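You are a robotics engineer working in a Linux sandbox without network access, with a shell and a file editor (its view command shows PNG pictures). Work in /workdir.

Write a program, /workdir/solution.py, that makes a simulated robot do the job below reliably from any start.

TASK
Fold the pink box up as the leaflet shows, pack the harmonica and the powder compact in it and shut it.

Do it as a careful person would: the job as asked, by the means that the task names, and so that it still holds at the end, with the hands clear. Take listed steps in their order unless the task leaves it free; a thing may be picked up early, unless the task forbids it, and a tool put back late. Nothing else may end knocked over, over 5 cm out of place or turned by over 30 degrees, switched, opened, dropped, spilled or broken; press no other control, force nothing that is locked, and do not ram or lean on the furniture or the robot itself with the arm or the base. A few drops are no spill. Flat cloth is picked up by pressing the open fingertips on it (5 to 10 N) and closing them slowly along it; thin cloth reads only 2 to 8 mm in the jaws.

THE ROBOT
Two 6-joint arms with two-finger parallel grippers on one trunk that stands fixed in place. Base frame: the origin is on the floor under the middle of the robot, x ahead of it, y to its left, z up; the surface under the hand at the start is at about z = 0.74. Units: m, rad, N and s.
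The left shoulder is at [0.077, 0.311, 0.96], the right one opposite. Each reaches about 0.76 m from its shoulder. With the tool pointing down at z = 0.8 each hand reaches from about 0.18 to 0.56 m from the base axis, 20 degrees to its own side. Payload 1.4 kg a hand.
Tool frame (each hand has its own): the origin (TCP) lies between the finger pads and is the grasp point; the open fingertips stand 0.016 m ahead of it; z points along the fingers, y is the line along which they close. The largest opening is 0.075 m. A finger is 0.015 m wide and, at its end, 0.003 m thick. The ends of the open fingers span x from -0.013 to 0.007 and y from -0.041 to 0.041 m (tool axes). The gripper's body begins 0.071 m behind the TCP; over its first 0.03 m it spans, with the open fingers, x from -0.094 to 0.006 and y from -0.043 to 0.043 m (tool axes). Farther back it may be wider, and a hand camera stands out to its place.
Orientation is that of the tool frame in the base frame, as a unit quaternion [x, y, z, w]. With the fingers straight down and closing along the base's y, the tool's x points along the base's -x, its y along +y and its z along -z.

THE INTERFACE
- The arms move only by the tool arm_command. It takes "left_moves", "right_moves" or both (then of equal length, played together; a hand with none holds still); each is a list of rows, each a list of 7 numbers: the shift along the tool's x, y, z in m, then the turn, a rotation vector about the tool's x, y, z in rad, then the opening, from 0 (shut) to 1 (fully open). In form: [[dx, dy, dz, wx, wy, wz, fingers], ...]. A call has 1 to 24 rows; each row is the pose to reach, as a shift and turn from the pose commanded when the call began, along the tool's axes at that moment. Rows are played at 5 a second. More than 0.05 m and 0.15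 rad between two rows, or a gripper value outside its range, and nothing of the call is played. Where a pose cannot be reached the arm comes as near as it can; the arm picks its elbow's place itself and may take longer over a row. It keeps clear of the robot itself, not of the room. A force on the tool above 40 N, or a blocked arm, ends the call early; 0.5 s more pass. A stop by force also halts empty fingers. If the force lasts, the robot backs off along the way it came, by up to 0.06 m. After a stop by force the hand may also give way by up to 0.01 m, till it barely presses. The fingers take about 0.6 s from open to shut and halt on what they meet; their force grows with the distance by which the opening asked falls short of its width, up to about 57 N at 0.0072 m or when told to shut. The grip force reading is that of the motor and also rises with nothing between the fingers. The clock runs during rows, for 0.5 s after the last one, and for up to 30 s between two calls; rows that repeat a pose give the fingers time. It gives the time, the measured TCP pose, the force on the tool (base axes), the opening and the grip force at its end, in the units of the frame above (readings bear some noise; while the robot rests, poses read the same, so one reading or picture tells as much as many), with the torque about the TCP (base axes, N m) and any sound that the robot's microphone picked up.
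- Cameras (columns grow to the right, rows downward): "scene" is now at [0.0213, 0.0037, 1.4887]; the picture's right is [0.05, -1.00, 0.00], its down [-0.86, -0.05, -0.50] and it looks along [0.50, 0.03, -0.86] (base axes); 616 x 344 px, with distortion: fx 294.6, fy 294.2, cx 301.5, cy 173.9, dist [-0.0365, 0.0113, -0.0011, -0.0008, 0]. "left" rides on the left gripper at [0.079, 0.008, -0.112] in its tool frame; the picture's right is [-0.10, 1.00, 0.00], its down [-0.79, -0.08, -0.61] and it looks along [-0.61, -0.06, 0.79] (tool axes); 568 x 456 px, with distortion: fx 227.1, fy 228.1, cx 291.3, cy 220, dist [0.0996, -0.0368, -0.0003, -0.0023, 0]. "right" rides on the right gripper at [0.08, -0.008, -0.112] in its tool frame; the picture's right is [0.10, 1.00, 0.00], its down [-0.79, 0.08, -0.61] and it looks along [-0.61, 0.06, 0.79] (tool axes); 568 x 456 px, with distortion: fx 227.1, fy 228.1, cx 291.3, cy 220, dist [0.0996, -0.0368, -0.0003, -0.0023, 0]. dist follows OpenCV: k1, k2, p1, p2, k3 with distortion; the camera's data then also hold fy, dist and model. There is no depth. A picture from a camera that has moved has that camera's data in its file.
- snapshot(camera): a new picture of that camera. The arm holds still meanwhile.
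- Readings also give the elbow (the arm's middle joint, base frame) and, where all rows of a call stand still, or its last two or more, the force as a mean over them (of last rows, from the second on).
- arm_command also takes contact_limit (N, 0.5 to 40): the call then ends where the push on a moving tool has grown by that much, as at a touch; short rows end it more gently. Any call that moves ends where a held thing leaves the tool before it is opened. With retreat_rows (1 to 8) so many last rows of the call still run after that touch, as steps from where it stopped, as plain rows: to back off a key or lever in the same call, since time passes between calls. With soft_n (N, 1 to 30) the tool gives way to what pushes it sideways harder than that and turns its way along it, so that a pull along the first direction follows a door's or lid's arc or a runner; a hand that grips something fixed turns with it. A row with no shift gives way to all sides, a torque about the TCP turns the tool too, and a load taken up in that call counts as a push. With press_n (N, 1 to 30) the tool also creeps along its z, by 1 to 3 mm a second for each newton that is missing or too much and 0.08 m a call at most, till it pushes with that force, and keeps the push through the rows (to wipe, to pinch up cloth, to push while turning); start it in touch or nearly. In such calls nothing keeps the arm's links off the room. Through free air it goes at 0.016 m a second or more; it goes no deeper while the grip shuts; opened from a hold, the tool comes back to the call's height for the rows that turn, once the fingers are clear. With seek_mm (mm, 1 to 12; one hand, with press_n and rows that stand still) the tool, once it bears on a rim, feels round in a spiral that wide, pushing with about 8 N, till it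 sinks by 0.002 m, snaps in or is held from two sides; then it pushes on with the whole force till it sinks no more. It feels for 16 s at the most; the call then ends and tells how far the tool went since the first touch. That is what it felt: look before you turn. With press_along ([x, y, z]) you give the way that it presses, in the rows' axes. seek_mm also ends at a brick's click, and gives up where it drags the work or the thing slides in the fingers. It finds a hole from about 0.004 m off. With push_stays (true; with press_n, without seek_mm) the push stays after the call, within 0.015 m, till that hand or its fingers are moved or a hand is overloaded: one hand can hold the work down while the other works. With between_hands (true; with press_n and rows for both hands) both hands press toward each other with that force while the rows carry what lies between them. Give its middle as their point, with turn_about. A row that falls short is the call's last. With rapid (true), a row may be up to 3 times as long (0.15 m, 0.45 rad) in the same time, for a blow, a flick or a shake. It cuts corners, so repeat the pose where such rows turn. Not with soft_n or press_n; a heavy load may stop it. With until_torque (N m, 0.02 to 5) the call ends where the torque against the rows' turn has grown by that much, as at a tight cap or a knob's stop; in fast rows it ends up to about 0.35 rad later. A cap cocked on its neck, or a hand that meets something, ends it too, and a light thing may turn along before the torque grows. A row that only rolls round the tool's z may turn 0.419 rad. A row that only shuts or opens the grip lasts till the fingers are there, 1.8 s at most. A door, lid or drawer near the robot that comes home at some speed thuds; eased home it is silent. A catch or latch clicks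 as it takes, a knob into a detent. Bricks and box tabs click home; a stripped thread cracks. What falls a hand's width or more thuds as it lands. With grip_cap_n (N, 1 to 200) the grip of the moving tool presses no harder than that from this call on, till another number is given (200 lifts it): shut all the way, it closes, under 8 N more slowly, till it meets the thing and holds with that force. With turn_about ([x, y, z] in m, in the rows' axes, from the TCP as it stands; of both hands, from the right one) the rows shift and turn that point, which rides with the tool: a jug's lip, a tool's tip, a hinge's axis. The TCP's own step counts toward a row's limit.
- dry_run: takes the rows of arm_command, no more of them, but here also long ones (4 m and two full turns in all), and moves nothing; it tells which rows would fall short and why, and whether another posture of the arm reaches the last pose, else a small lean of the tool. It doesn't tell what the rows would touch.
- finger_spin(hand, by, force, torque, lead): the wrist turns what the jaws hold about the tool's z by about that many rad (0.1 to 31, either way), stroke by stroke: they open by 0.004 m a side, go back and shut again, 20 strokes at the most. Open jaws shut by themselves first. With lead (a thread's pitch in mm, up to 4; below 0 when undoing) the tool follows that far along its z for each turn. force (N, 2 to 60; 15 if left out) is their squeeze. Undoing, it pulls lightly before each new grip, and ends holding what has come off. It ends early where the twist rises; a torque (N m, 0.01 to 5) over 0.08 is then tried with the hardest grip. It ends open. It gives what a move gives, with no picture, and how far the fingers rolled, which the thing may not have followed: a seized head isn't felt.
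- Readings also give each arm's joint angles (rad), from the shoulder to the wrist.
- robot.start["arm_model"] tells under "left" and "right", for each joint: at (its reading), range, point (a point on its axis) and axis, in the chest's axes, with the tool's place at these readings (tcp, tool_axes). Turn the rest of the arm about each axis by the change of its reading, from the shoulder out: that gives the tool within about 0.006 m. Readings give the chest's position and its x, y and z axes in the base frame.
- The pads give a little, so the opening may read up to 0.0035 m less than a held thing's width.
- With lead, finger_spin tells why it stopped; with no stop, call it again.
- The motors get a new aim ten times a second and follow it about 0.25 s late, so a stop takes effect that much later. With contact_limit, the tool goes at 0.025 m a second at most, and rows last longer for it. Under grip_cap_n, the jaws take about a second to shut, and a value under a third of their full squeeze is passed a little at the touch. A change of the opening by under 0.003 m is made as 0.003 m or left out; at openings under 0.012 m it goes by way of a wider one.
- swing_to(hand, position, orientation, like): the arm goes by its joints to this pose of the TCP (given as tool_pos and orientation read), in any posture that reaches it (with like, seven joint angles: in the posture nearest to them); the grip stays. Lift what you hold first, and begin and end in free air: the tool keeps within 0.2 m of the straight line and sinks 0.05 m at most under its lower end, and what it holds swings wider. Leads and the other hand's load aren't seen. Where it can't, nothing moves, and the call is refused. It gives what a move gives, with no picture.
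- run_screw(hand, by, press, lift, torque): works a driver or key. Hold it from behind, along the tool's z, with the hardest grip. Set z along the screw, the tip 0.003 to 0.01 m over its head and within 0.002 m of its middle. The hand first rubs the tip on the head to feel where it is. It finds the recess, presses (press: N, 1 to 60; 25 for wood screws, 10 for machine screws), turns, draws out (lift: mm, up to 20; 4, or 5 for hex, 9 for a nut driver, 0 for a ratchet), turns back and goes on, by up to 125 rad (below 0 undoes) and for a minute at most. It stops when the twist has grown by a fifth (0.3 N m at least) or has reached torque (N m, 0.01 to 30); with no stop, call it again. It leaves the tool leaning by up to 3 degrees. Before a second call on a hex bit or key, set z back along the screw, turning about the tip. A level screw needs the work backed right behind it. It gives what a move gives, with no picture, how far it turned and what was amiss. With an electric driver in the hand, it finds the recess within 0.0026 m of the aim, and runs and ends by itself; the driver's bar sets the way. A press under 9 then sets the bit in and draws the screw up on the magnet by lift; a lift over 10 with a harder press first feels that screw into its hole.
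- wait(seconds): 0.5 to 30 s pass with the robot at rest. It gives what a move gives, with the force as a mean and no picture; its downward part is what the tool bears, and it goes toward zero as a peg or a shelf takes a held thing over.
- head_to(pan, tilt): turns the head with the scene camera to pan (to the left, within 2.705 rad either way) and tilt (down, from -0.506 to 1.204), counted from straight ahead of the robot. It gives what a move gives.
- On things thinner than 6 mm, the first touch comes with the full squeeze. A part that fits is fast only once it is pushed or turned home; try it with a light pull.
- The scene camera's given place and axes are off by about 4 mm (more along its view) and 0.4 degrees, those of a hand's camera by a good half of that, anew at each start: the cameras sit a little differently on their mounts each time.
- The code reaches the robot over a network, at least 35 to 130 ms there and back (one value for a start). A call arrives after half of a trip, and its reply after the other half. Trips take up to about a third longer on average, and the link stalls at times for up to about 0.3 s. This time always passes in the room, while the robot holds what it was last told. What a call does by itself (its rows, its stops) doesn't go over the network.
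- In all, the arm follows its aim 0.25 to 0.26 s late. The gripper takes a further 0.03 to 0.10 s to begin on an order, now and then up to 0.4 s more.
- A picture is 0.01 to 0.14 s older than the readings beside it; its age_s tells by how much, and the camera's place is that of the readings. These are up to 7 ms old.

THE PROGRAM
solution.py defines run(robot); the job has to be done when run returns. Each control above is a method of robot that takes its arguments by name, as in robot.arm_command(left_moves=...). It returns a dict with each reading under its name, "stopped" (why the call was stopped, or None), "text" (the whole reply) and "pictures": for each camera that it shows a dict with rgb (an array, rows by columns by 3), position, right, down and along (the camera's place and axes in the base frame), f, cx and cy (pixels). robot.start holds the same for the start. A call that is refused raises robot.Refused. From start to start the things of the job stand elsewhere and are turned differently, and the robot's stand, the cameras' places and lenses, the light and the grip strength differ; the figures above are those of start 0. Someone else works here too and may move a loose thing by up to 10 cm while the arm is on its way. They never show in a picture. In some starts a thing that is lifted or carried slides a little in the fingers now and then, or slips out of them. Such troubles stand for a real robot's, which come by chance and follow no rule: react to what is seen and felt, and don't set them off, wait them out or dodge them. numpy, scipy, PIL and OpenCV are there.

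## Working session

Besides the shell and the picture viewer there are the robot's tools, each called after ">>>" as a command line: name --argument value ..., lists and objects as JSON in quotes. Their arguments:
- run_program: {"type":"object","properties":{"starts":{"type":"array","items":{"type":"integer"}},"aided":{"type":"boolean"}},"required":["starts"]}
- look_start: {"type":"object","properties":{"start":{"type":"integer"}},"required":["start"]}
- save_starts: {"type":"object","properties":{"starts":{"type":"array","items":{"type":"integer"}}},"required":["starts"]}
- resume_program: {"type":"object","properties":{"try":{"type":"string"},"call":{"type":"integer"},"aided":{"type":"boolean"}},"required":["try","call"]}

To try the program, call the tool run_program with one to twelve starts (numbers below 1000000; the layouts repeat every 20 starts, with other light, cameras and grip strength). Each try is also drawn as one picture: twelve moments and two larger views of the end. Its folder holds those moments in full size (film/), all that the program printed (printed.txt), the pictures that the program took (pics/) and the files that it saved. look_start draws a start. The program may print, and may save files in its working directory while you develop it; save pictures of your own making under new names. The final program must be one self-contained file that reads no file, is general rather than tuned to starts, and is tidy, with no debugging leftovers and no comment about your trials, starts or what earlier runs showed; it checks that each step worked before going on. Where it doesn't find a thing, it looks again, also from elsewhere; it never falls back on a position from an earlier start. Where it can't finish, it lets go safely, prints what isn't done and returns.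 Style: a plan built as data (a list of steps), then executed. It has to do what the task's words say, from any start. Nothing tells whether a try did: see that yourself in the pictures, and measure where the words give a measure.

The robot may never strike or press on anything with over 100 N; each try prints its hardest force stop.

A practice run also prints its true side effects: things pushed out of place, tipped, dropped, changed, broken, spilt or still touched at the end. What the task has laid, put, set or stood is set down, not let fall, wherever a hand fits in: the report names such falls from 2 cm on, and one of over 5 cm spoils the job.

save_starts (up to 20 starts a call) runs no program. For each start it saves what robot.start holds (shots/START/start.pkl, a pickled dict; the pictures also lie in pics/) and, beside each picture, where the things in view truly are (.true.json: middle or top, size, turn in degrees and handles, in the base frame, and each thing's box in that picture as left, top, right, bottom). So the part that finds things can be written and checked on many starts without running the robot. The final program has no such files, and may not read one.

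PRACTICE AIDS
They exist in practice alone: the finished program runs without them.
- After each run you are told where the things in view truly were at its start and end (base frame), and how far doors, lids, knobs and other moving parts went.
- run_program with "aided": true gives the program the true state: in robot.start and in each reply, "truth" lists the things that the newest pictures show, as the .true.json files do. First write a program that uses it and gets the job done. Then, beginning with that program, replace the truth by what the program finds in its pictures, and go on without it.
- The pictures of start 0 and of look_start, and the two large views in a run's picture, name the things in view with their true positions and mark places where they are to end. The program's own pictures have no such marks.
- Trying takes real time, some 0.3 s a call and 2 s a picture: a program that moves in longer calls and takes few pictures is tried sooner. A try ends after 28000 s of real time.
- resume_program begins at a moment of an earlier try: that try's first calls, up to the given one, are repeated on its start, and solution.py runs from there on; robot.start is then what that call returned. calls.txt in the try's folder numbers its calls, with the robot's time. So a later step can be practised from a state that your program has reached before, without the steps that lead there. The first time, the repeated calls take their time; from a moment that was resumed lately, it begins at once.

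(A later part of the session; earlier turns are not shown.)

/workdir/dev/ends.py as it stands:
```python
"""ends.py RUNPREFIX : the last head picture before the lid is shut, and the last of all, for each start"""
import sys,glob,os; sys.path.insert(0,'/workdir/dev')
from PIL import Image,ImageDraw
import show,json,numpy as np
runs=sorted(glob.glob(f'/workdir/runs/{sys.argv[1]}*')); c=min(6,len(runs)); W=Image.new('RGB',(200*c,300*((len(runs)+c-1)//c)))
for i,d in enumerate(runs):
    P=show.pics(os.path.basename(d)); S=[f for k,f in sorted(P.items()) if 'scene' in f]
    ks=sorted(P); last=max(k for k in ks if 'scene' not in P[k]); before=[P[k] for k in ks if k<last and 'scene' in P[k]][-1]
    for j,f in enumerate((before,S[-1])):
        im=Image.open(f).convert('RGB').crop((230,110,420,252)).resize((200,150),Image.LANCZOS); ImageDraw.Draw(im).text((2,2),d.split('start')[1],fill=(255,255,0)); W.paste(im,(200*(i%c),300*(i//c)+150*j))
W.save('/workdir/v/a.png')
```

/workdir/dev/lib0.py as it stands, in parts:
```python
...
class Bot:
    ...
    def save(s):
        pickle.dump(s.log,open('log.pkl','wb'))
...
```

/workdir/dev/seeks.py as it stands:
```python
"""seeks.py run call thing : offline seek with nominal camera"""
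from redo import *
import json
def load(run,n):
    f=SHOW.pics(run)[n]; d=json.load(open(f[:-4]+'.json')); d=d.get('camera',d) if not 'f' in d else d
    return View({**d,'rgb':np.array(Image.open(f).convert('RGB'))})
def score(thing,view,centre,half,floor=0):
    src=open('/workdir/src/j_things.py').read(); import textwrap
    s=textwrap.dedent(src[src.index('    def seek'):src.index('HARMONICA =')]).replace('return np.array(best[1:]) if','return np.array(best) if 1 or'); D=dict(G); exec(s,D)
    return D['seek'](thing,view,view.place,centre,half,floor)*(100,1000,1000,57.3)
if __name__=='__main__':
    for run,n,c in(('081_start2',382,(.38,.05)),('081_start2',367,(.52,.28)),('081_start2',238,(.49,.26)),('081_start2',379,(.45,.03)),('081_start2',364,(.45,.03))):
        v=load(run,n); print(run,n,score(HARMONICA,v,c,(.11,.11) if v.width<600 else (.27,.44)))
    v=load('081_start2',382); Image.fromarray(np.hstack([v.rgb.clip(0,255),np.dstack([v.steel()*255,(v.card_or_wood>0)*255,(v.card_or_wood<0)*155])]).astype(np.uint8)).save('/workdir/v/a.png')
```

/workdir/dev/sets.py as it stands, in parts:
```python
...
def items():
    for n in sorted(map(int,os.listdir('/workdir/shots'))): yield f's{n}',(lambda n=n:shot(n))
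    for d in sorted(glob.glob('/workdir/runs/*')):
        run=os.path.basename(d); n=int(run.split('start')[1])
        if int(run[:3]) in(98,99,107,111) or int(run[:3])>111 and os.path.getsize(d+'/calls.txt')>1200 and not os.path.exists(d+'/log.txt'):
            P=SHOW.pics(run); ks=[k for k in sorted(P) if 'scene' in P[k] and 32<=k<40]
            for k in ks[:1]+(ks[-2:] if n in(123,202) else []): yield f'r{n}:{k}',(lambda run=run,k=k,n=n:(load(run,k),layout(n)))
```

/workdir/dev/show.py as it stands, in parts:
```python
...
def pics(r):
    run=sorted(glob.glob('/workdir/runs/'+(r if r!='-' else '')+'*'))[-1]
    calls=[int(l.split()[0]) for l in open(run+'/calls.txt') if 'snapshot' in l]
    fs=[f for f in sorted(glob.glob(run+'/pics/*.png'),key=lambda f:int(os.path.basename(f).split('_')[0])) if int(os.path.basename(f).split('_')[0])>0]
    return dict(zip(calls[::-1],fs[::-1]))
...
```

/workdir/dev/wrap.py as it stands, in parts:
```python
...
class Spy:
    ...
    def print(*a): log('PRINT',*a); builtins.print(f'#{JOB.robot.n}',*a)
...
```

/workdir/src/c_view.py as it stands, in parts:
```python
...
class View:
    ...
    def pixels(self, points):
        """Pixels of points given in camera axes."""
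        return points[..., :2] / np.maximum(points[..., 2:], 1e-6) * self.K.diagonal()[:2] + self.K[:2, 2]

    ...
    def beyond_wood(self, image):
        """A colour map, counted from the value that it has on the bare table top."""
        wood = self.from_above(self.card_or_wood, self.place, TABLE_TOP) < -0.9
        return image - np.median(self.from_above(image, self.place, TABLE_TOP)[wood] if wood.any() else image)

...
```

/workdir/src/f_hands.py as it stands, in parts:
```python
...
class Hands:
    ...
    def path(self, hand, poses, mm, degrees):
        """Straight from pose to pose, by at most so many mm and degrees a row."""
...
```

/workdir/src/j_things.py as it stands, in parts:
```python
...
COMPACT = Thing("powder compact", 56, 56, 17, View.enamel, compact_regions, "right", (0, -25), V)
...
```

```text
truly, parts that move: pink box lid flap turns from 90 (shut) to 0 (open) degrees: 0 at the start, 0 to 140.3 on the way, 87.5 at the end; pink box right lid wing turns from 90 (shut) to 0 (open) degrees: 0 at the start, 0 to 172 on the way, 96.8 at the end; pink box left front ear turns from 90 (shut) to 0 (open) degrees: -0 at the start, -33.9 to 162.3 on the way, 89.6 at the end; pink box inner wall turns from 90 (shut) to 0 (open) degrees: -0 at the start, -0 to 107.3 on the way, 87.7 at the end; pink box wall top turns from 90 (shut) to 0 (open) degrees: -0 at the start, -0.4 to 98.1 on the way, 91.6 at the end; pink box lid turns from 90 (shut) to 0 (open) degrees: -0 at the start, -5.9 to 93.2 on the way, 92.3 at the end; pink box back wall turns from 90 (shut) to 0 (open) degrees: -0 at the start, -1.7 to 90.4 on the way, 87.9 at the end; pink box right back ear turns from 90 (shut) to 0 (open) degrees: 0 at the start, -32.2 to 172 on the way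, 89.5 at the end
The box is folded, packed and shut.

start 311: the program ran to its end; ended at 747 s after 434 calls; force stops 0; side effects: none; picture: runs/117_start311/film.png
truly, at the start (base frame, m): pink box middle [0.334, 0.03, 0.741], turned -5.0 degrees; harmonica middle [0.569, 0.133, 0.749], turned 43.0 degrees; pink box inside top [0.334, 0.032, 0.743], turned -5.0 degrees; powder compact middle [0.578, -0.184, 0.748], turned -107.0 degrees; cedar block middle [0.295, -0.485, 0.779], turned -73.0 degrees; brush middle [0.37, -0.485, 0.784], turned -88.0 degrees; folded grey shorts middle [0.336, -0.482, 0.763], turned -89.0 degrees; folded black shorts middle [0.323, -0.492, 0.747], turned -91.0 degrees; pink box back wall middle [0.342, 0.136, 0.741], turned to 0.0 degrees (shut 90.0, open 0.0); pink box left back ear middle [0.231, 0.142, 0.741], turned to 0.0 degrees (shut 90.0, open 0.0); pink box lid middle [0.35, 0.237, 0.741], turned to -0.0 degrees (shut 90.0, open 0.0); pink box left lid wing middle [0.252, 0.248, 0.741], turned to 0.0 degrees (shut 90.0, open 0.0); pink box left side middle [0.223, 0.039, 0.741], turned to -0.0 degrees (shut 90.0, open 0.0); pink box right back ear middle [0.453, 0.124, 0.741], turned to 0.0 degrees (shut 90.0, open 0.0); pink box right lid wing middle [0.45, 0.233, 0.741], turned to 0.0 degrees (shut 90.0, open 0.0); pink box lid flap middle [0.358, 0.333, 0.741], turned to 0.0 degrees (shut 90.0, open 0.0)
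truly, at the end (base frame, m): pink box middle [0.378, -0.097, 0.741], turned -4.0 degrees; harmonica middle [0.376, -0.069, 0.752], turned -3.0 degrees; pink box inside top [0.378, -0.096, 0.743], turned -4.0 degrees; powder compact middle [0.377, -0.123, 0.751], turned -40.0 degrees; cedar ring middle [0.335, 0.455, 0.79], turned -81.0 degrees; folded orange t-shirt middle [0.336, 0.46, 0.771], turned -89.0 degrees; cedar block middle [0.295, -0.485, 0.779], turned -73.0 degrees; brush middle [0.37, -0.485, 0.784], turned -88.0 degrees; folded grey shorts middle [0.336, -0.482, 0.763], turned -89.0 degrees; folded red t-shirt middle [0.335, 0.452, 0.75], turned -91.0 degrees; folded black shorts middle [0.323, -0.492, 0.747], turned -91.0 degrees; pink box wall top middle [0.373, -0.171, 0.801], turned to 89.0 degrees (shut 90.0, open 0.0); pink box left front ear middle [0.321, -0.167, 0.771], turned to 89.6 degrees (shut 90.0, open 0.0); pink box front wall middle [0.373, -0.174, 0.771], turned to 89.5 degrees (shut 90.0, open 0.0); pink box inner wall middle [0.373, -0.167, 0.771], turned to 90.3 degrees (shut 90.0, open 0.0); pink box lid flap middle [0.374, -0.162, 0.775], turned to 87.6 degrees (shut 90.0, open 0.0)
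truly, parts that move: pink box back wall turns from 90 (shut) to 0 (open) degrees: 0 at the start, -1.7 to 90.4 on the way, 87.9 at the end; pink box left back ear turns from 90 (shut) to 0 (open) degrees: 0 at the start, -32.5 to 172.1 on the way, 89.7 at the end; pink box lid turns from 90 (shut) to 0 (open) degrees: -0 at the start, -4.5 to 92.6 on the way, 92.3 at the end; pink box left lid wing turns from 90 (shut) to 0 (open) degrees: 0 at the start, 0 to 172 on the way, 91.6 at the end; pink box left side turns from 90 (shut) to 0 (open) degrees: -0 at the start, -0 to 150.3 on the way, 89.7 at the end; pink box right back ear turns from 90 (shut) to 0 (open) degrees: 0 at the start, -31.8 to 172 on the way, 89.5 at the end; pink box right lid wing turns from 90 (shut) to 0 (open) degrees: 0 at the start, 0 to 172 on the way, 97.8 at the end; pink box lid flap turns from 90 (shut) to 0 (open) degrees: 0 at the start, 0 to 141.7 on the way, 87.6 at the end
The box is folded, packed and shut.

start 314: the program ran to its end; ended at 956 s after 556 calls; force stops 0; side effects: none; picture: runs/117_start314/film.png
truly, at the start (base frame, m): pink box middle [0.357, 0.058, 0.741], turned 36.0 degrees; harmonica middle [0.548, 0.211, 0.749], turned -112.0 degrees; pink box inside top [0.356, 0.059, 0.743], turned 36.0 degrees; powder compact middle [0.597, -0.151, 0.748], turned -85.0 degrees; cedar block middle [0.295, -0.435, 0.779], turned -73.0 degrees; cedar ring middle [0.335, 0.505, 0.79], turned -81.0 degrees; brush middle [0.37, -0.435, 0.784], turned -88.0 degrees; folded grey shorts middle [0.336, -0.432, 0.763], turned -89.0 degrees; folded orange t-shirt middle [0.336, 0.51, 0.771], turned -89.0 degrees; folded black shorts middle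 [0.323, -0.442, 0.747], turned -91.0 degrees; folded red t-shirt middle [0.335, 0.502, 0.75], turned -91.0 degrees; pink box lid flap middle [0.179, 0.304, 0.741], turned to 0.0 degrees (shut 90.0, open 0.0); pink box right lid wing middle [0.314, 0.287, 0.741], turned to 0.0 degrees (shut 90.0, open 0.0); pink box lid middle [0.236, 0.226, 0.741], turned to -0.0 degrees (shut 90.0, open 0.0); green t-shirt middle [0.57, -0.401, 0.776], its own corners (two of the hem, then the upper outer ends) [[0.491, -0.405, 0.745], [0.563, -0.397, 0.745], [0.619, -0.499, 0.745], [0.515, -0.324, 0.745]], the middle of its top edge [0.654, -0.424, 0.749], 21% lying open; white tray middle [0.567, -0.41, 0.765], turned -90.0 degrees
truly, at the end (base frame, m): pink box middle [0.371, -0.06, 0.741], turned -3.0 degrees; harmonica middle [0.37, -0.029, 0.752], turned 176.0 degrees; cedar block middle [0.295, -0.435, 0.779], turned -73.0 degrees; brush middle [0.37, -0.435, 0.784], turned -88.0 degrees; folded grey shorts middle [0.336, -0.432, 0.763], turned -89.0 degrees; cedar ring middle [0.335, 0.505, 0.79], turned -81.0 degrees; folded black shorts middle [0.323, -0.442, 0.747], turned -91.0 degrees; folded orange t-shirt middle [0.336, 0.51, 0.771], turned -89.0 degrees; folded red t-shirt middle [0.335, 0.502, 0.75], turned -91.0 degrees; pink box wall top middle [0.368, -0.134, 0.801], turned to 83.9 degrees (shut 90.0, open 0.0); pink box left front ear middle [0.316, -0.131, 0.771], turned to 89.6 degrees (shut 90.0, open 0.0); pink box front wall middle [0.368, -0.137, 0.771], turned to 89.6 degrees (shut 90.0, open 0.0); pink box inner wall middle [0.368, -0.13, 0.772], turned to 95.3 degrees (shut 90.0, open 0.0); pink box lid flap middle [0.368, -0.125, 0.775], turned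 to 87.5 degrees (shut 90.0, open 0.0); green t-shirt middle [0.57, -0.401, 0.776], its own corners (two of the hem, then the upper outer ends) [[0.491, -0.405, 0.745], [0.563, -0.397, 0.745], [0.619, -0.499, 0.745], [0.515, -0.324, 0.745]], the middle of its top edge [0.654, -0.424, 0.749], 21% lying open; white tray middle [0.567, -0.41, 0.765], turned -90.0 degrees
truly, parts that move: pink box lid flap turns from 90 (shut) to 0 (open) degrees: 0 at the start, 0 to 133.1 on the way, 87.5 at the end; pink box right lid wing turns from 90 (shut) to 0 (open) degrees: 0 at the start, 0 to 172 on the way, 95.2 at the end; pink box lid turns from 90 (shut) to 0 (open) degrees: -0 at the start, -4.1 to 92.5 on the way, 92.4 at the end; pink box right back ear turns from 90 (shut) to 0 (open) degrees: 0 at the start, -31 to 172 on the way, 89.8 at the end; pink box back wall turns from 90 (shut) to 0 (open) degrees: -0 at the start, -2.2 to 90.4 on the way, 87.9 at the end; pink box right side turns from 90 (shut) to 0 (open) degrees: -0 at the start, -0 to 150 on the way, 89.7 at the end; pink box left back ear turns from 90 (shut) to 0 (open) degrees: 0 at the start, -33.7 to 172.1 on the way, 89.8 at the end; pink box left side turns from 90 (shut) to 0 (open) degrees: -0 at the start, -0 to 150.6 on the way, 89.7 at the end
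Trouble while trying to fold the far wing: the wing+ panel does not stay up
The box is folded, packed and shut.

start 316: the program ran to its end; ended at 792 s after 463 calls; force stops 0; side effects: none; picture: runs/117_start316/film.png
truly, at the start (base frame, m): pink box middle [0.419, 0.035, 0.741], turned -14.0 degrees; harmonica middle [0.587, 0.359, 0.749], turned -105.0 degrees; pink box inside top [0.42, 0.037, 0.743], turned -14.0 degrees; powder compact middle [0.61, -0.089, 0.748], turned -106.0 degrees; cedar ring middle [0.335, 0.605, 0.79], turned -81.0 degrees; folded orange t-shirt middle [0.336, 0.61, 0.771], turned -89.0 degrees; folded red t-shirt middle [0.335, 0.602, 0.75], turned -91.0 degrees; brush middle [0.37, -0.335, 0.784], turned -88.0 degrees; cedar block middle [0.295, -0.335, 0.779], turned -73.0 degrees; folded grey shorts middle [0.336, -0.332, 0.763], turned -89.0 degrees; folded black shorts middle [0.323, -0.342, 0.747], turned -91.0 degrees; green t-shirt middle [0.57, -0.301, 0.776], its own corners (two of the hem, then the upper outer ends) [[0.491, -0.305, 0.745], [0.563, -0.297, 0.745], [0.619, -0.399, 0.745], [0.515, -0.224, 0.745]], the middle of its top edge [0.654, -0.324, 0.749], 21% lying open; blue shorts middle [0.571, 0.58, 0.775], its own corners (two of the hem, then the upper outer ends) [[0.522, 0.596, 0.745], [0.564, 0.48, 0.745], [0.605, 0.529, 0.745], [0.602, 0.573, 0.745]], the middle of its top edge [0.665, 0.609, 0.749], 26% lying open; white tray middle [0.567, -0.31, 0.765], turned -90.0 degrees; tub middle [0.567, 0.58, 0.777], turned -90.0 degrees; pink box lid flap middle [0.494, 0.329, 0.741], turned to 0.0 degrees (shut 90.0, open 0.0)
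truly, at the end (base frame, m): pink box middle [0.374, 0.012, 0.741], turned -3.0 degrees; harmonica middle [0.381, 0.039, 0.752], turned 177.0 degrees; pink box inside top [0.374, 0.013, 0.743], turned -3.0 degrees; powder compact middle [0.374, -0.013, 0.751], turned -38.0 degrees; cedar block middle [0.295, -0.335, 0.779], turned -73.0 degrees; brush middle [0.37, -0.335, 0.784], turned -88.0 degrees; folded grey shorts middle [0.336, -0.332, 0.763], turned -89.0 degrees; folded black shorts middle [0.323, -0.342, 0.747], turned -91.0 degrees; cedar ring middle [0.335, 0.605, 0.79], turned -81.0 degrees; folded orange t-shirt middle [0.336, 0.61, 0.771], turned -89.0 degrees; folded red t-shirt middle [0.335, 0.602, 0.75], turned -91.0 degrees; pink box left back ear middle [0.326, 0.088, 0.771], turned to 89.9 degrees (shut 90.0, open 0.0); green t-shirt middle [0.57, -0.301, 0.776], its own corners (two of the hem, then the upper outer ends) [[0.491, -0.305, 0.745], [0.563, -0.297, 0.745], [0.619, -0.399, 0.745], [0.515, -0.224, 0.745]], the middle of its top edge [0.654, -0.324, 0.749], 21% lying open; pink box back wall middle [0.379, 0.089, 0.771], turned to 87.9 degrees (shut 90.0, open 0.0); pink box wall top middle [0.37, -0.062, 0.801], turned to 89.7 degrees (shut 90.0, open 0.0); white tray middle [0.567, -0.31, 0.765], turned -90.0 degrees
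truly, parts that move: pink box lid flap turns from 90 (shut) to 0 (open) degrees: 0 at the start, 0 to 140 on the way, 87.3 at the end; pink box inner wall turns from 90 (shut) to 0 (open) degrees: -0 at the start, -0 to 107.5 on the way, 89.6 at the end; pink box left lid wing turns from 90 (shut) to 0 (open) degrees: 0 at the start, 0 to 172 on the way, 91.1 at the end; pink box left back ear turns from 90 (shut) to 0 (open) degrees: 0 at the start, -35 to 172.1 on the way, 89.9 at the end; pink box lid turns from 90 (shut) to 0 (open) degrees: 0 at the start, -7.3 to 93.9 on the way, 92.5 at the end; pink box back wall turns from 90 (shut) to 0 (open) degrees: -0 at the start, -4.5 to 90.4 on the way, 87.9 at the end; pink box left side turns from 90 (shut) to 0 (open) degrees: -0 at the start, -0 to 151.1 on the way, 89.7 at the end; pink box left front ear turns from 90 (shut) to 0 (open) degrees: -0 at the start, -34.7 to 163.1 on the way, 89.6 at the end
The box is folded, packed and shut.

start 317: the program ran to its end; ended at 883 s after 485 calls; force stops 0; side effects: none; picture: runs/117_start317/film.png
truly, at the start (base frame, m): pink box middle [0.337, 0.015, 0.741], turned 13.0 degrees; harmonica middle [0.53, 0.145, 0.749], turned -82.0 degrees; pink box inside top [0.336, 0.017, 0.743], turned 13.0 degrees; powder compact middle [0.559, -0.231, 0.748], turned -105.0 degrees; pink box back wall middle [0.314, 0.119, 0.741], turned to -0.0 degrees (shut 90.0, open 0.0); pink box right back ear middle [0.423, 0.139, 0.741], turned to 0.0 degrees (shut 90.0, open 0.0); pink box lid middle [0.292, 0.218, 0.741], turned to 0.0 degrees (shut 90.0, open 0.0); pink box right lid wing middle [0.388, 0.242, 0.741], turned to 0.0 degrees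 (shut 90.0, open 0.0); cedar block middle [0.245, -0.485, 0.779], turned -73.0 degrees; brush middle [0.32, -0.485, 0.784], turned -88.0 degrees; folded grey shorts middle [0.286, -0.482, 0.763], turned -89.0 degrees; pink box right side middle [0.445, 0.039, 0.741], turned to -0.0 degrees (shut 90.0, open 0.0); folded black shorts middle [0.273, -0.492, 0.747], turned -91.0 degrees; pink box left back ear middle [0.206, 0.091, 0.741], turned to 0.0 degrees (shut 90.0, open 0.0); pink box left lid wing middle [0.194, 0.199, 0.741], turned to 0.0 degrees (shut 90.0, open 0.0); pink box lid flap middle [0.271, 0.311, 0.741], turned to 0.0 degrees (shut 90.0, open 0.0)
truly, at the end (base frame, m): pink box middle [0.367, -0.099, 0.741], turned -3.0 degrees; harmonica middle [0.362, -0.069, 0.752], turned -3.0 degrees; powder compact middle [0.363, -0.122, 0.751], turned -17.0 degrees; cedar ring middle [0.285, 0.455, 0.79], turned -81.0 degrees; folded orange t-shirt middle [0.286, 0.46, 0.771], turned -89.0 degrees; brush middle [0.32, -0.485, 0.784], turned -88.0 degrees; cedar block middle [0.245, -0.485, 0.779], turned -73.0 degrees; folded grey shorts middle [0.286, -0.482, 0.763], turned -89.0 degrees; folded red t-shirt middle [0.285, 0.452, 0.75], turned -91.0 degrees; folded black shorts middle [0.273, -0.492, 0.747], turned -91.0 degrees; pink box wall top middle [0.363, -0.172, 0.801], turned to 83.7 degrees (shut 90.0, open 0.0); pink box left front ear middle [0.31, -0.169, 0.771], turned to 89.6 degrees (shut 90.0, open 0.0); pink box front wall middle [0.362, -0.176, 0.771], turned to 89.6 degrees (shut 90.0, open 0.0); pink box inner wall middle [0.363, -0.169, 0.772], turned to 95.6 degrees (shut 90.0, open 0.0); pink box lid flap middle [0.363, -0.164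, 0.776], turned to 87.7 degrees (shut 90.0, open 0.0); blue shorts middle [0.521, 0.43, 0.775], its own corners (two of the hem, then the upper outer ends) [[0.472, 0.446, 0.745], [0.514, 0.33, 0.745], [0.555, 0.378, 0.745], [0.552, 0.423, 0.745]], the middle of its top edge [0.615, 0.459, 0.749], 26% lying open
truly, parts that move: pink box back wall turns from 90 (shut) to 0 (open) degrees: -0 at the start, -1.3 to 90.5 on the way, 87.9 at the end; pink box right back ear turns from 90 (shut) to 0 (open) degrees: 0 at the start, -34.7 to 172.1 on the way, 89.7 at the end; pink box lid turns from 90 (shut) to 0 (open) degrees: 0 at the start, -6.5 to 92.7 on the way, 92.1 at the end; pink box right lid wing turns from 90 (shut) to 0 (open) degrees: 0 at the start, 0 to 172 on the way, 98.4 at the end; pink box right side turns from 90 (shut) to 0 (open) degrees: -0 at the start, -0 to 151.1 on the way, 90.4 at the end; pink box left back ear turns from 90 (shut) to 0 (open) degrees: 0 at the start, -39.1 to 172.1 on the way, 90.2 at the end; pink box left lid wing turns from 90 (shut) to 0 (open) degrees: 0 at the start, 0 to 172 on the way, 91.2 at the end; pink box lid flap turns from 90 (shut) to 0 (open) degrees: 0 at the start, 0 to 143.9 on the way, 87.7 at the end
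Trouble while trying to press the tabs home: the tabs do not click home
The box is folded, packed and shut.

start 318: the program ran to its end; ended at 852 s after 493 calls; force stops 1, the hardest at 40 N; side effects: none; picture: runs/117_start318/film.png
truly, at the start (base frame, m): pink box middle [0.34, -0.044, 0.741], turned 12.0 degrees; harmonica middle [0.511, 0.229, 0.749], turned -52.0 degrees; pink box inside top [0.34, -0.042, 0.743], turned 12.0 degrees; powder compact middle [0.546, -0.201, 0.748], turned -85.0 degrees; brush middle [0.32, -0.435, 0.784], turned -88.0 degrees; cedar block middle [0.245, -0.435, 0.779], turned -73.0 degrees; pink box right lid wing middle [0.393, 0.183, 0.741], turned to 0.0 degrees (shut 90.0, open 0.0); folded grey shorts middle [0.286, -0.432, 0.763], turned -89.0 degrees; pink box lid middle [0.296, 0.159, 0.741], turned to 0.0 degrees (shut 90.0, open 0.0); folded black shorts middle [0.273, -0.442, 0.747], turned -91.0 degrees; pink box lid flap middle [0.276, 0.253, 0.741], turned to 0.0 degrees (shut 90.0, open 0.0); pink box right back ear middle [0.427, 0.08, 0.741], turned to 0.0 degrees (shut 90.0, open 0.0); pink box back wall middle [0.318, 0.06, 0.741], turned to -0.0 degrees (shut 90.0, open 0.0); pink box left lid wing middle [0.199, 0.142, 0.741], turned to 0.0 degrees (shut 90.0, open 0.0); green t-shirt middle [0.52, -0.401, 0.776], its own corners (two of the hem, then the upper outer ends) [[0.441, -0.405, 0.745], [0.513, -0.397, 0.745], [0.569, -0.499, 0.745], [0.465, -0.324, 0.745]], the middle of its top edge [0.604, -0.424, 0.749], 21% lying open; pink box left back ear middle [0.21, 0.033, 0.741], turned to 0.0 degrees (shut 90.0, open 0.0)
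truly, at the end (base frame, m): pink box middle [0.382, -0.061, 0.741], turned -6.0 degrees; harmonica middle [0.38, -0.031, 0.752], turned -7.0 degrees; powder compact middle [0.38, -0.083, 0.751], turned 2.0 degrees; brush middle [0.32, -0.435, 0.784], turned -88.0 degrees; cedar block middle [0.245, -0.435, 0.779], turned -73.0 degrees; folded grey shorts middle [0.286, -0.432, 0.763], turned -89.0 degrees; cedar ring middle [0.285, 0.505, 0.79], turned -81.0 degrees; folded black shorts middle [0.273, -0.442, 0.747], turned -91.0 degrees; folded orange t-shirt middle [0.286, 0.51, 0.771], turned -89.0 degrees; folded red t-shirt middle [0.285, 0.502, 0.75], turned -91.0 degrees; pink box wall top middle [0.374, -0.134, 0.801], turned to 89.0 degrees (shut 90.0, open 0.0); green t-shirt middle [0.52, -0.401, 0.776], its own corners (two of the hem, then the upper outer ends) [[0.441, -0.405, 0.745], [0.513, -0.397, 0.745], [0.569, -0.499, 0.745], [0.465, -0.324, 0.745]], the middle of its top edge [0.604, -0.424, 0.749], 21% lying open; pink box left front ear middle [0.322, -0.128, 0.771], turned to 89.6 degrees (shut 90.0, open 0.0); pink box front wall middle [0.374, -0.137, 0.771], turned to 89.5 degrees (shut 90.0, open 0.0); pink box inner wall middle [0.374, -0.13, 0.771], turned to 90.3 degrees (shut 90.0, open 0.0); white tray middle [0.517, -0.41, 0.765], turned -90.0 degrees
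truly, parts that move: pink box right lid wing turns from 90 (shut) to 0 (open) degrees: 0 at the start, 0 to 172 on the way, 97.7 at the end; pink box lid turns from 90 (shut) to 0 (open) degrees: 0 at the start, -5.8 to 93.4 on the way, 93.2 at the end; pink box lid flap turns from 90 (shut) to 0 (open) degrees: 0 at the start, 0 to 138.2 on the way, 86.6 at the end; pink box right back ear turns from 90 (shut) to 0 (open) degrees: 0 at the start, -28.2 to 172.1 on the way, 89.7 at the end; pink box back wall turns from 90 (shut) to 0 (open) degrees: -0 at the start, -1.5 to 90.4 on the way, 88 at the end; pink box left lid wing turns from 90 (shut) to 0 (open) degrees: 0 at the start, 0 to 172 on the way, 91.6 at the end; pink box left back ear turns from 90 (shut) to 0 (open) degrees: 0 at the start, -34.7 to 172.1 on the way, 90.1 at the end; pink box inner wall turns from 90 (shut) to 0 (open) degrees: -0 at the start, -0 to 108 on the way, 90.3 at the end
Trouble while trying to fold the near wing: the left arm's move ended early: stopped in row 5 (left hand): the force on the tool passed its limit at 40 N (the readings are from after the stop); the commanded pose is now the measured one
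The box is folded, packed and shut.

start 319: the program ran to its end; ended at 709 s after 420 calls; force stops 0; side effects: none; picture: runs/117_start319/film.png
truly, at the start (base frame, m): pink box middle [0.399, -0.026, 0.741], turned 26.0 degrees; harmonica middle [0.604, 0.217, 0.749], turned -88.0 degrees; pink box inside top [0.398, -0.025, 0.743], turned 26.0 degrees; powder compact middle [0.641, -0.204, 0.748], turned -53.0 degrees; cedar block middle [0.345, -0.435, 0.779], turned -73.0 degrees; brush middle [0.42, -0.435, 0.784], turned -88.0 degrees; folded grey shorts middle [0.386, -0.432, 0.763], turned -89.0 degrees; folded black shorts middle [0.373, -0.442, 0.747], turned -91.0 degrees; cedar ring middle [0.385, 0.505, 0.79], turned -81.0 degrees; folded orange t-shirt middle [0.386, 0.51, 0.771], turned -89.0 degrees; folded red t-shirt middle [0.385, 0.502, 0.75], turned -91.0 degrees; pink box lid flap middle [0.266, 0.246, 0.741], turned to 0.0 degrees (shut 90.0, open 0.0); green t-shirt middle [0.62, -0.401, 0.776], its own corners (two of the hem, then the upper outer ends) [[0.541, -0.405, 0.745], [0.613, -0.397, 0.745], [0.669, -0.499, 0.745], [0.565, -0.324, 0.745]], the middle of its top edge [0.704, -0.424, 0.749], 21% lying open; white tray middle [0.617, -0.41, 0.765], turned -90.0 degrees; pink box right lid wing middle [0.396, 0.207, 0.741], turned to 0.0 degrees (shut 90.0, open 0.0); pink box lid middle [0.308, 0.16, 0.741], turned to -0.0 degrees (shut 90.0, open 0.0)
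truly, at the end (base frame, m): pink box middle [0.375, -0.043, 0.741], turned -5.0 degrees; harmonica middle [0.377, -0.018, 0.752], turned 175.0 degrees; cedar block middle [0.345, -0.435, 0.779], turned -73.0 degrees; brush middle [0.42, -0.435, 0.784], turned -88.0 degrees; folded grey shorts middle [0.386, -0.432, 0.763], turned -89.0 degrees; cedar ring middle [0.385, 0.505, 0.79], turned -81.0 degrees; folded black shorts middle [0.373, -0.442, 0.747], turned -91.0 degrees; folded orange t-shirt middle [0.386, 0.51, 0.771], turned -89.0 degrees; folded red t-shirt middle [0.385, 0.502, 0.75], turned -91.0 degrees; pink box wall top middle [0.368, -0.116, 0.801], turned to 89.6 degrees (shut 90.0, open 0.0); pink box left front ear middle [0.316, -0.111, 0.771], turned to 89.6 degrees (shut 90.0, open 0.0); pink box front wall middle [0.368, -0.119, 0.771], turned to 89.5 degrees (shut 90.0, open 0.0); pink box inner wall middle [0.369, -0.112, 0.771], turned to 89.7 degrees (shut 90.0, open 0.0); pink box lid flap middle [0.369, -0.108, 0.774], turned to 87.1 degrees (shut 90.0, open 0.0); pink box lid middle [0.375, -0.036, 0.8], turned to 92.8 degrees (shut 90.0, open 0.0); green t-shirt middle [0.62, -0.401, 0.776], its own corners (two of the hem, then the upper outer ends) [[0.541, -0.405, 0.745], [0.613, -0.397, 0.745], [0.669, -0.499, 0.745], [0.565, -0.324, 0.745]], the middle of its top edge [0.704, -0.424, 0.749], 21% lying open
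truly, parts that move: pink box lid flap turns from 90 (shut) to 0 (open) degrees: 0 at the start, 0 to 141.7 on the way, 87.1 at the end; pink box right lid wing turns from 90 (shut) to 0 (open) degrees: 0 at the start, 0 to 172 on the way, 97.8 at the end; pink box lid turns from 90 (shut) to 0 (open) degrees: -0 at the start, -5.8 to 93.4 on the way, 92.8 at the end; pink box left front ear turns from 90 (shut) to 0 (open) degrees: -0 at the start, -31.5 to 162.6 on the way, 89.6 at the end; pink box inner wall turns from 90 (shut) to 0 (open) degrees: -0 at the start, -0 to 103.4 on the way, 89.7 at the end; pink box wall top turns from 90 (shut) to 0 (open) degrees: -0 at the start, -0.4 to 96.7 on the way, 89.6 at the end; pink box front wall turns from 90 (shut) to 0 (open) degrees: -0 at the start, -1.3 to 90.7 on the way, 89.5 at the end; pink box back wall turns from 90 (shut) to 0 (open) degrees: -0 at the start, -1 to 90.4 on the way, 87.9 at the end
The box is folded, packed and shut.
```

```bash
cd /workdir; python dev/ends.py 117; cat dev/show.py
```

```text
"""show.py RUN call[:crop] ... (call numbers of snapshots); RUN:call picks from another run"""
import sys,glob,os
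from PIL import Image
def pics(r):
    run=sorted(glob.glob('/workdir/runs/'+(r if r!='-' else '')+'*'))[-1]
    calls=[int(l.split()[0]) for l in open(run+'/calls.txt') if 'snapshot' in l]
    fs=[f for f in sorted(glob.glob(run+'/pics/*.png'),key=lambda f:int(os.path.basename(f).split('_')[0])) if int(os.path.basename(f).split('_')[0])>0]
    return dict(zip(calls[::-1],fs[::-1]))
if __name__=='__main__':
  if len(sys.argv)<3: print([f'{k}{os.path.basename(f).split("_")[1][0]}' for k,f in sorted(pics(sys.argv[1]).items())]); sys.exit()
  ims=[]
  for a in sys.argv[2:]:
    r,a=a.split('/') if '/' in a else (sys.argv[1],a)
    a,*crop=a.split(':'); f=pics(r)[int(a)]
    im=Image.open(f).convert('RGB')
    if crop: im=im.crop(tuple(map(int,crop[0].split(','))))
    elif 'scene' in f: im=im.crop((170,70,430,265))
    else: im=im.crop((40,0,528,366))
    ims.append(im.resize((480,int(480*im.height/im.width)),Image.LANCZOS))
  n=len(ims); c=min(n,3) if n!=4 else 2; h=max(i.height for i in ims)
  W=Image.new('RGB',(480*c,h*((n+c-1)//c)))
  for i,im in enumerate(ims): W.paste(im,(480*(i%c),h*(i//c)))
  W.save('/workdir/v/a.png')
```

View /workdir/v/a.png

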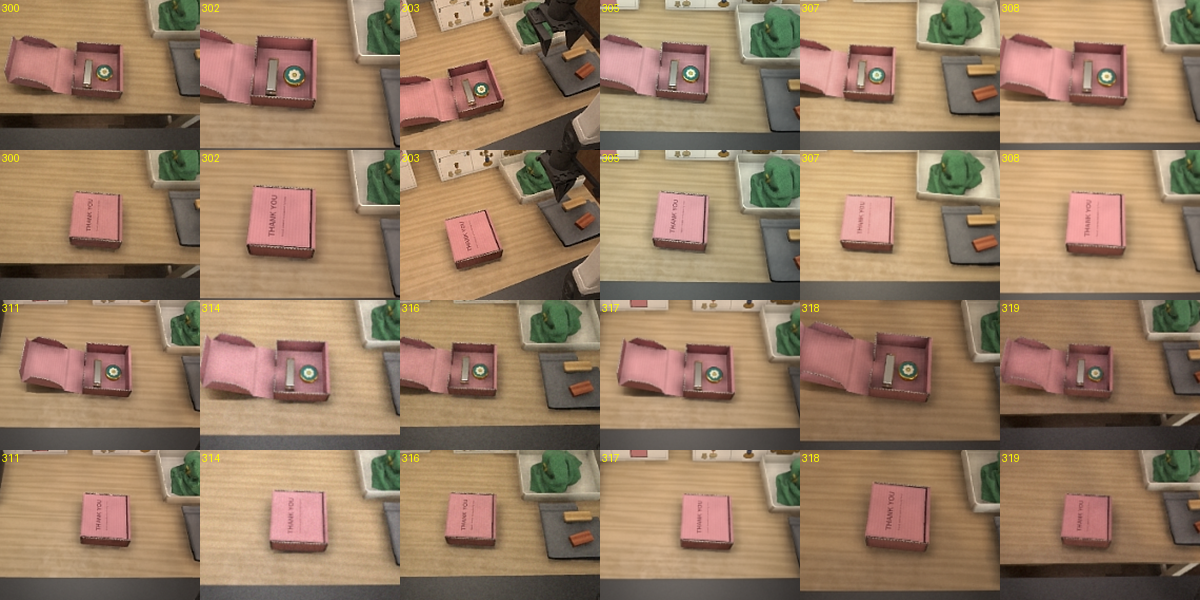

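```bash
cd /workdir; for r in 303 302 307; do python dev/show.py 117_start$r; done; sed -n 365,412p runs/117_start303/calls.txt | cut -c1-150
```

```text
['4s', '6l', '8l', '10l', '12l', '14l', '16l', '18s', '20r', '22r', '24r', '26r', '28r', '30r', '32s', '33s', '34s', '35s', '38s', '50s', '62l', '76l', '87l', '90l', '104l', '115l', '124r', '146r', '152r', '155r', '161r', '171l', '177l', '180l', '186l', '195l', '201r', '211r', '227l', '236s', '237s', '238s', '241r', '245s', '249l', '263l', '273l', '276l', '290l', '291s', '302l', '305l', '319l', '328l', '331l', '338s', '342s', '343s', '346l', '353l', '359s', '360s', '361s', '362s', '365r', '372r', '378s', '379s', '381s', '383s', '387s', '388s', '390s', '392s', '396s', '397s', '399s', '401s', '404r', '428s']
['4s', '6l', '8l', '10l', '12l', '14l', '16l', '18s', '20r', '22r', '24r', '26r', '28r', '30r', '32s', '33s', '34s', '35s', '38s', '47s', '59l', '73l', '84l', '87l', '101l', '112l', '121r', '143r', '149r', '152r', '158r', '168l', '174l', '177l', '183l', '192l', '198r', '208r', '227l', '239s', '240s', '243l', '254s', '255s', '258r', '262s', '266l', '280l', '291l', '294l', '308l', '321l', '324l', '338l', '347l', '350l', '357s', '361s', '362s', '365l', '372l', '378s', '379s', '380s', '381s', '384r', '393s', '394s', '395s', '398r', '405r', '411s', '412s', '415r', '439s']
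['4s', '6l', '8l', '10l', '12l', '14l', '16l', '18s', '20r', '22r', '24r', '26r', '28r', '30r', '32s', '33s', '34s', '35s', '38s', '50s', '62l', '76l', '87l', '88s', '91l', '105l', '116l', '125r', '147r', '153r', '156r', '162r', '172l', '178l', '181l', '187l', '196l', '202r', '212r', '228l', '240s', '241s', '242s', '245r', '249s', '253l', '267l', '278l', '279s', '282l', '296l', '307l', '310l', '324l', '333l', '336l', '343s', '347s', '348s', '351l', '358l', '364s', '365s', '366s', '367s', '370r', '379s', '380s', '381s', '384r', '391r', '392s', '398s', '399s', '402r', '426s']
365 642.7 s snapshot
366 644.0 s arm_command
367 645.6 s arm_command
368 648.7 s arm_command
369 651.5 s arm_command
370 655.1 s arm_command
371 656.2 s arm_command
372 656.3 s snapshot
373 658.4 s arm_command
374 660.3 s arm_command
375 662.3 s arm_command
376 664.8 s arm_command
377 669.4 s arm_command
378 669.6 s snapshot
379 669.9 s snapshot
380 671.3 s head_to
381 671.4 s snapshot
382 673.1 s head_to
383 673.2 s snapshot
384 674.1 s swing_to
385 675.0 s swing_to
386 676.3 s head_to
387 676.4 s snapshot
388 677.0 s snapshot
389 678.4 s head_to
390 678.6 s snapshot
391 680.3 s head_to
392 680.4 s snapshot
393 681.3 s swing_to
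394 682.1 s swing_to
395 683.5 s head_to
396 683.6 s snapshot
397 684.2 s snapshot
398 685.6 s head_to
399 685.8 s snapshot
400 687.4 s head_to
401 687.6 s snapshot
402 689.5 s arm_command
403 690.7 s arm_command
404 690.9 s snapshot
405 692.7 s arm_command
406 694.7 s arm_command
407 696.1 s arm_command
408 698.2 s arm_command
409 700.8 s arm_command
410 703.3 s arm_command
411 707.5 s arm_command
412 709.0 s arm_command
```

```bash
cd /workdir; cat > /tmp/c303.py <<'EOF'
import sys; sys.path.insert(0,'/workdir/dev')
from seeks import *
from PIL import ImageDraw
rows=[]
for run,k,p in(('117_start303',379,(.374,-.165)),('117_start303',381,(.374,-.165)),('117_start303',383,(.374,-.165)),('117_start303',401,(.374,-.165)),('117_start303',35,(.582,-.267)),('117_start318',0,(.38,-.083))):
    if not k: k=[k for k,f in sorted(SHOW.pics(run).items()) if 'scene' in f][-2]
    v=load(run,k); print(run,k,score(COMPACT,v,p,(.03,.03)))
    px=v.pixels((np.array([*p,.755])-v.place[1])@v.place[0]).astype(int)
    x0,y0=px[0]-30,px[1]-30; c=(slice(y0,y0+60),slice(x0,x0+60))
    a=v.rgb.clip(0,255)[c]; b=np.dstack([COMPACT.mark(v)*255,(v.card_or_wood>0)*255,(v.card_or_wood<0)*155])[c]; t=np.dstack([(128+v.beyond_wood(v.teal)*600).clip(0,255)]*3)[c]
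    rows.append(np.array(Image.fromarray(np.vstack([a,b,t]).astype(np.uint8)).resize((240,720),Image.NEAREST)))
    print(' wood teal',np.median(v.teal-v.beyond_wood(v.teal)),'card',np.median(v.teal[v.card_or_wood>0]))
Image.fromarray(np.hstack(rows)).save('/workdir/v/a.png')
EOF
python /tmp/c303.py
```

```text
117_start303 379 [  58.1  375.5 -177.     0. ]
 wood teal -0.119467035 card -0.19771856
117_start303 381 [  56.7  375.5 -177.     0. ]
 wood teal -0.11942108 card -0.19858271
117_start303 383 [  57.   372.5 -177.     0. ]
 wood teal -0.119633295 card -0.19824043
117_start303 401 [  59.2  374.  -177.     0. ]
 wood teal -0.119778186 card -0.1979303
117_start303 35 [  82.4  589.5 -268.5    0. ]
 wood teal -0.1194034 card -0.19175655
117_start318 466 [ 73.6 383.  -90.5   0. ]
 wood teal -0.11673456 card -0.19570722
```

View /workdir/v/a.png

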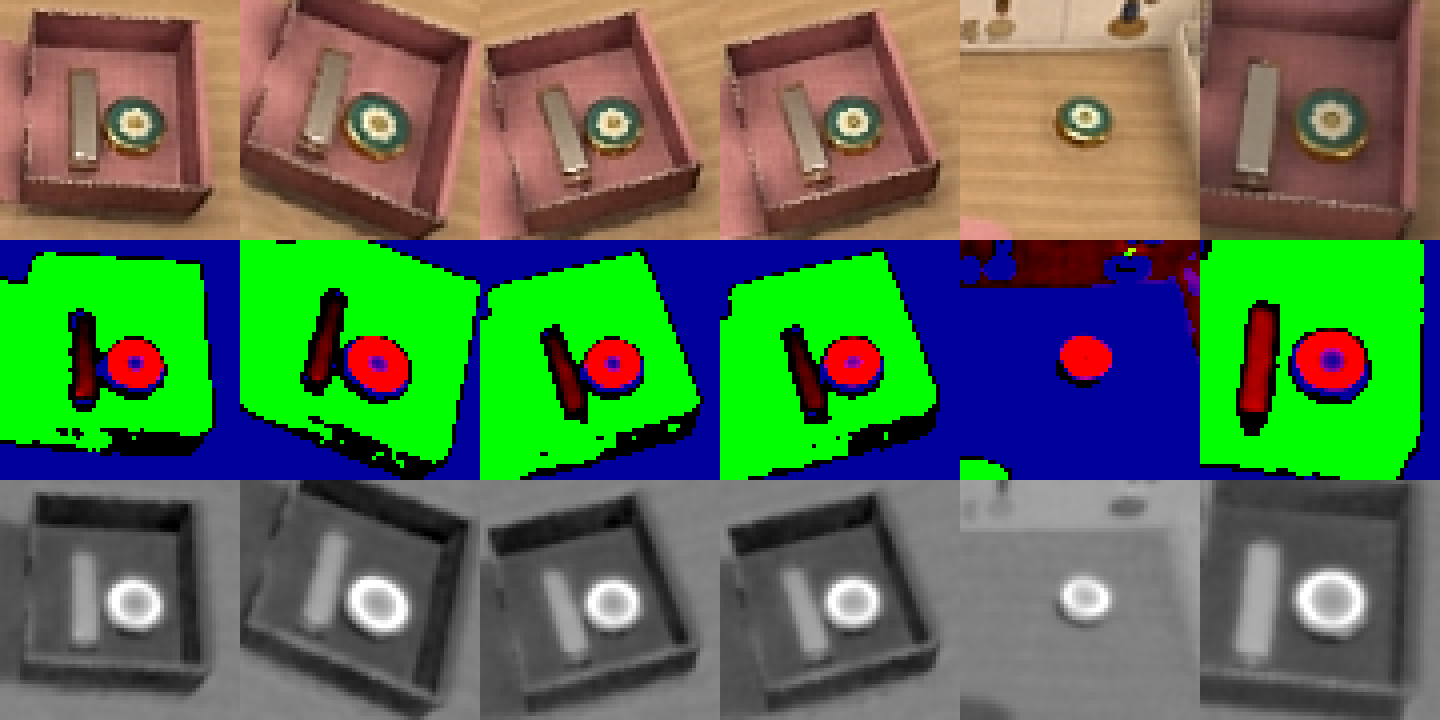

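```bash
cd /workdir; sed -n 378,400p runs/117_start302/calls.txt | cut -c1-150;  sed -n 366,394p runs/117_start307/calls.txt | cut -c1-150; ls runs/117_start302; python dev/show.py 117_start302 381:250,40,510,235 384 393:250,40,510,235 117_start307/367:250,40,510,235 117_start307/370 117_start307/379:250,40,510,235 117_start307/384 117_start307/35:250,40,510,235 117_start307/242:250,40,510,235
```

```text
378 676.0 s snapshot
379 676.4 s snapshot
380 676.8 s snapshot
381 676.9 s snapshot
382 680.2 s arm_command
383 682.3 s arm_command
384 682.5 s snapshot
385 683.7 s arm_command
386 685.4 s arm_command
387 690.3 s arm_command
388 691.5 s arm_command
389 693.4 s arm_command
390 695.8 s arm_command
391 696.7 s swing_to
392 697.5 s swing_to
393 697.6 s snapshot
394 698.3 s snapshot
395 698.4 s snapshot
396 701.9 s arm_command
397 704.0 s arm_command
398 704.1 s snapshot
399 705.4 s arm_command
400 707.1 s arm_command
366 636.7 s snapshot
367 636.8 s snapshot
368 640.5 s arm_command
369 642.5 s arm_command
370 642.6 s snapshot
371 644.0 s arm_command
372 645.6 s arm_command
373 650.4 s arm_command
374 651.7 s arm_command
375 653.7 s arm_command
376 656.9 s arm_command
377 657.7 s swing_to
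378 658.5 s swing_to
379 658.6 s snapshot
380 659.2 s snapshot
381 659.5 s snapshot
382 664.5 s arm_command
383 666.6 s arm_command
384 666.7 s snapshot
385 668.1 s arm_command
386 669.7 s arm_command
387 672.9 s arm_command
388 676.0 s arm_command
389 680.0 s arm_command
390 681.2 s arm_command
391 681.3 s snapshot
392 681.6 s snapshot
393 683.6 s arm_command
394 685.4 s arm_command
calls.txt
film
film.png
pics
printed.txt
solution.py
```

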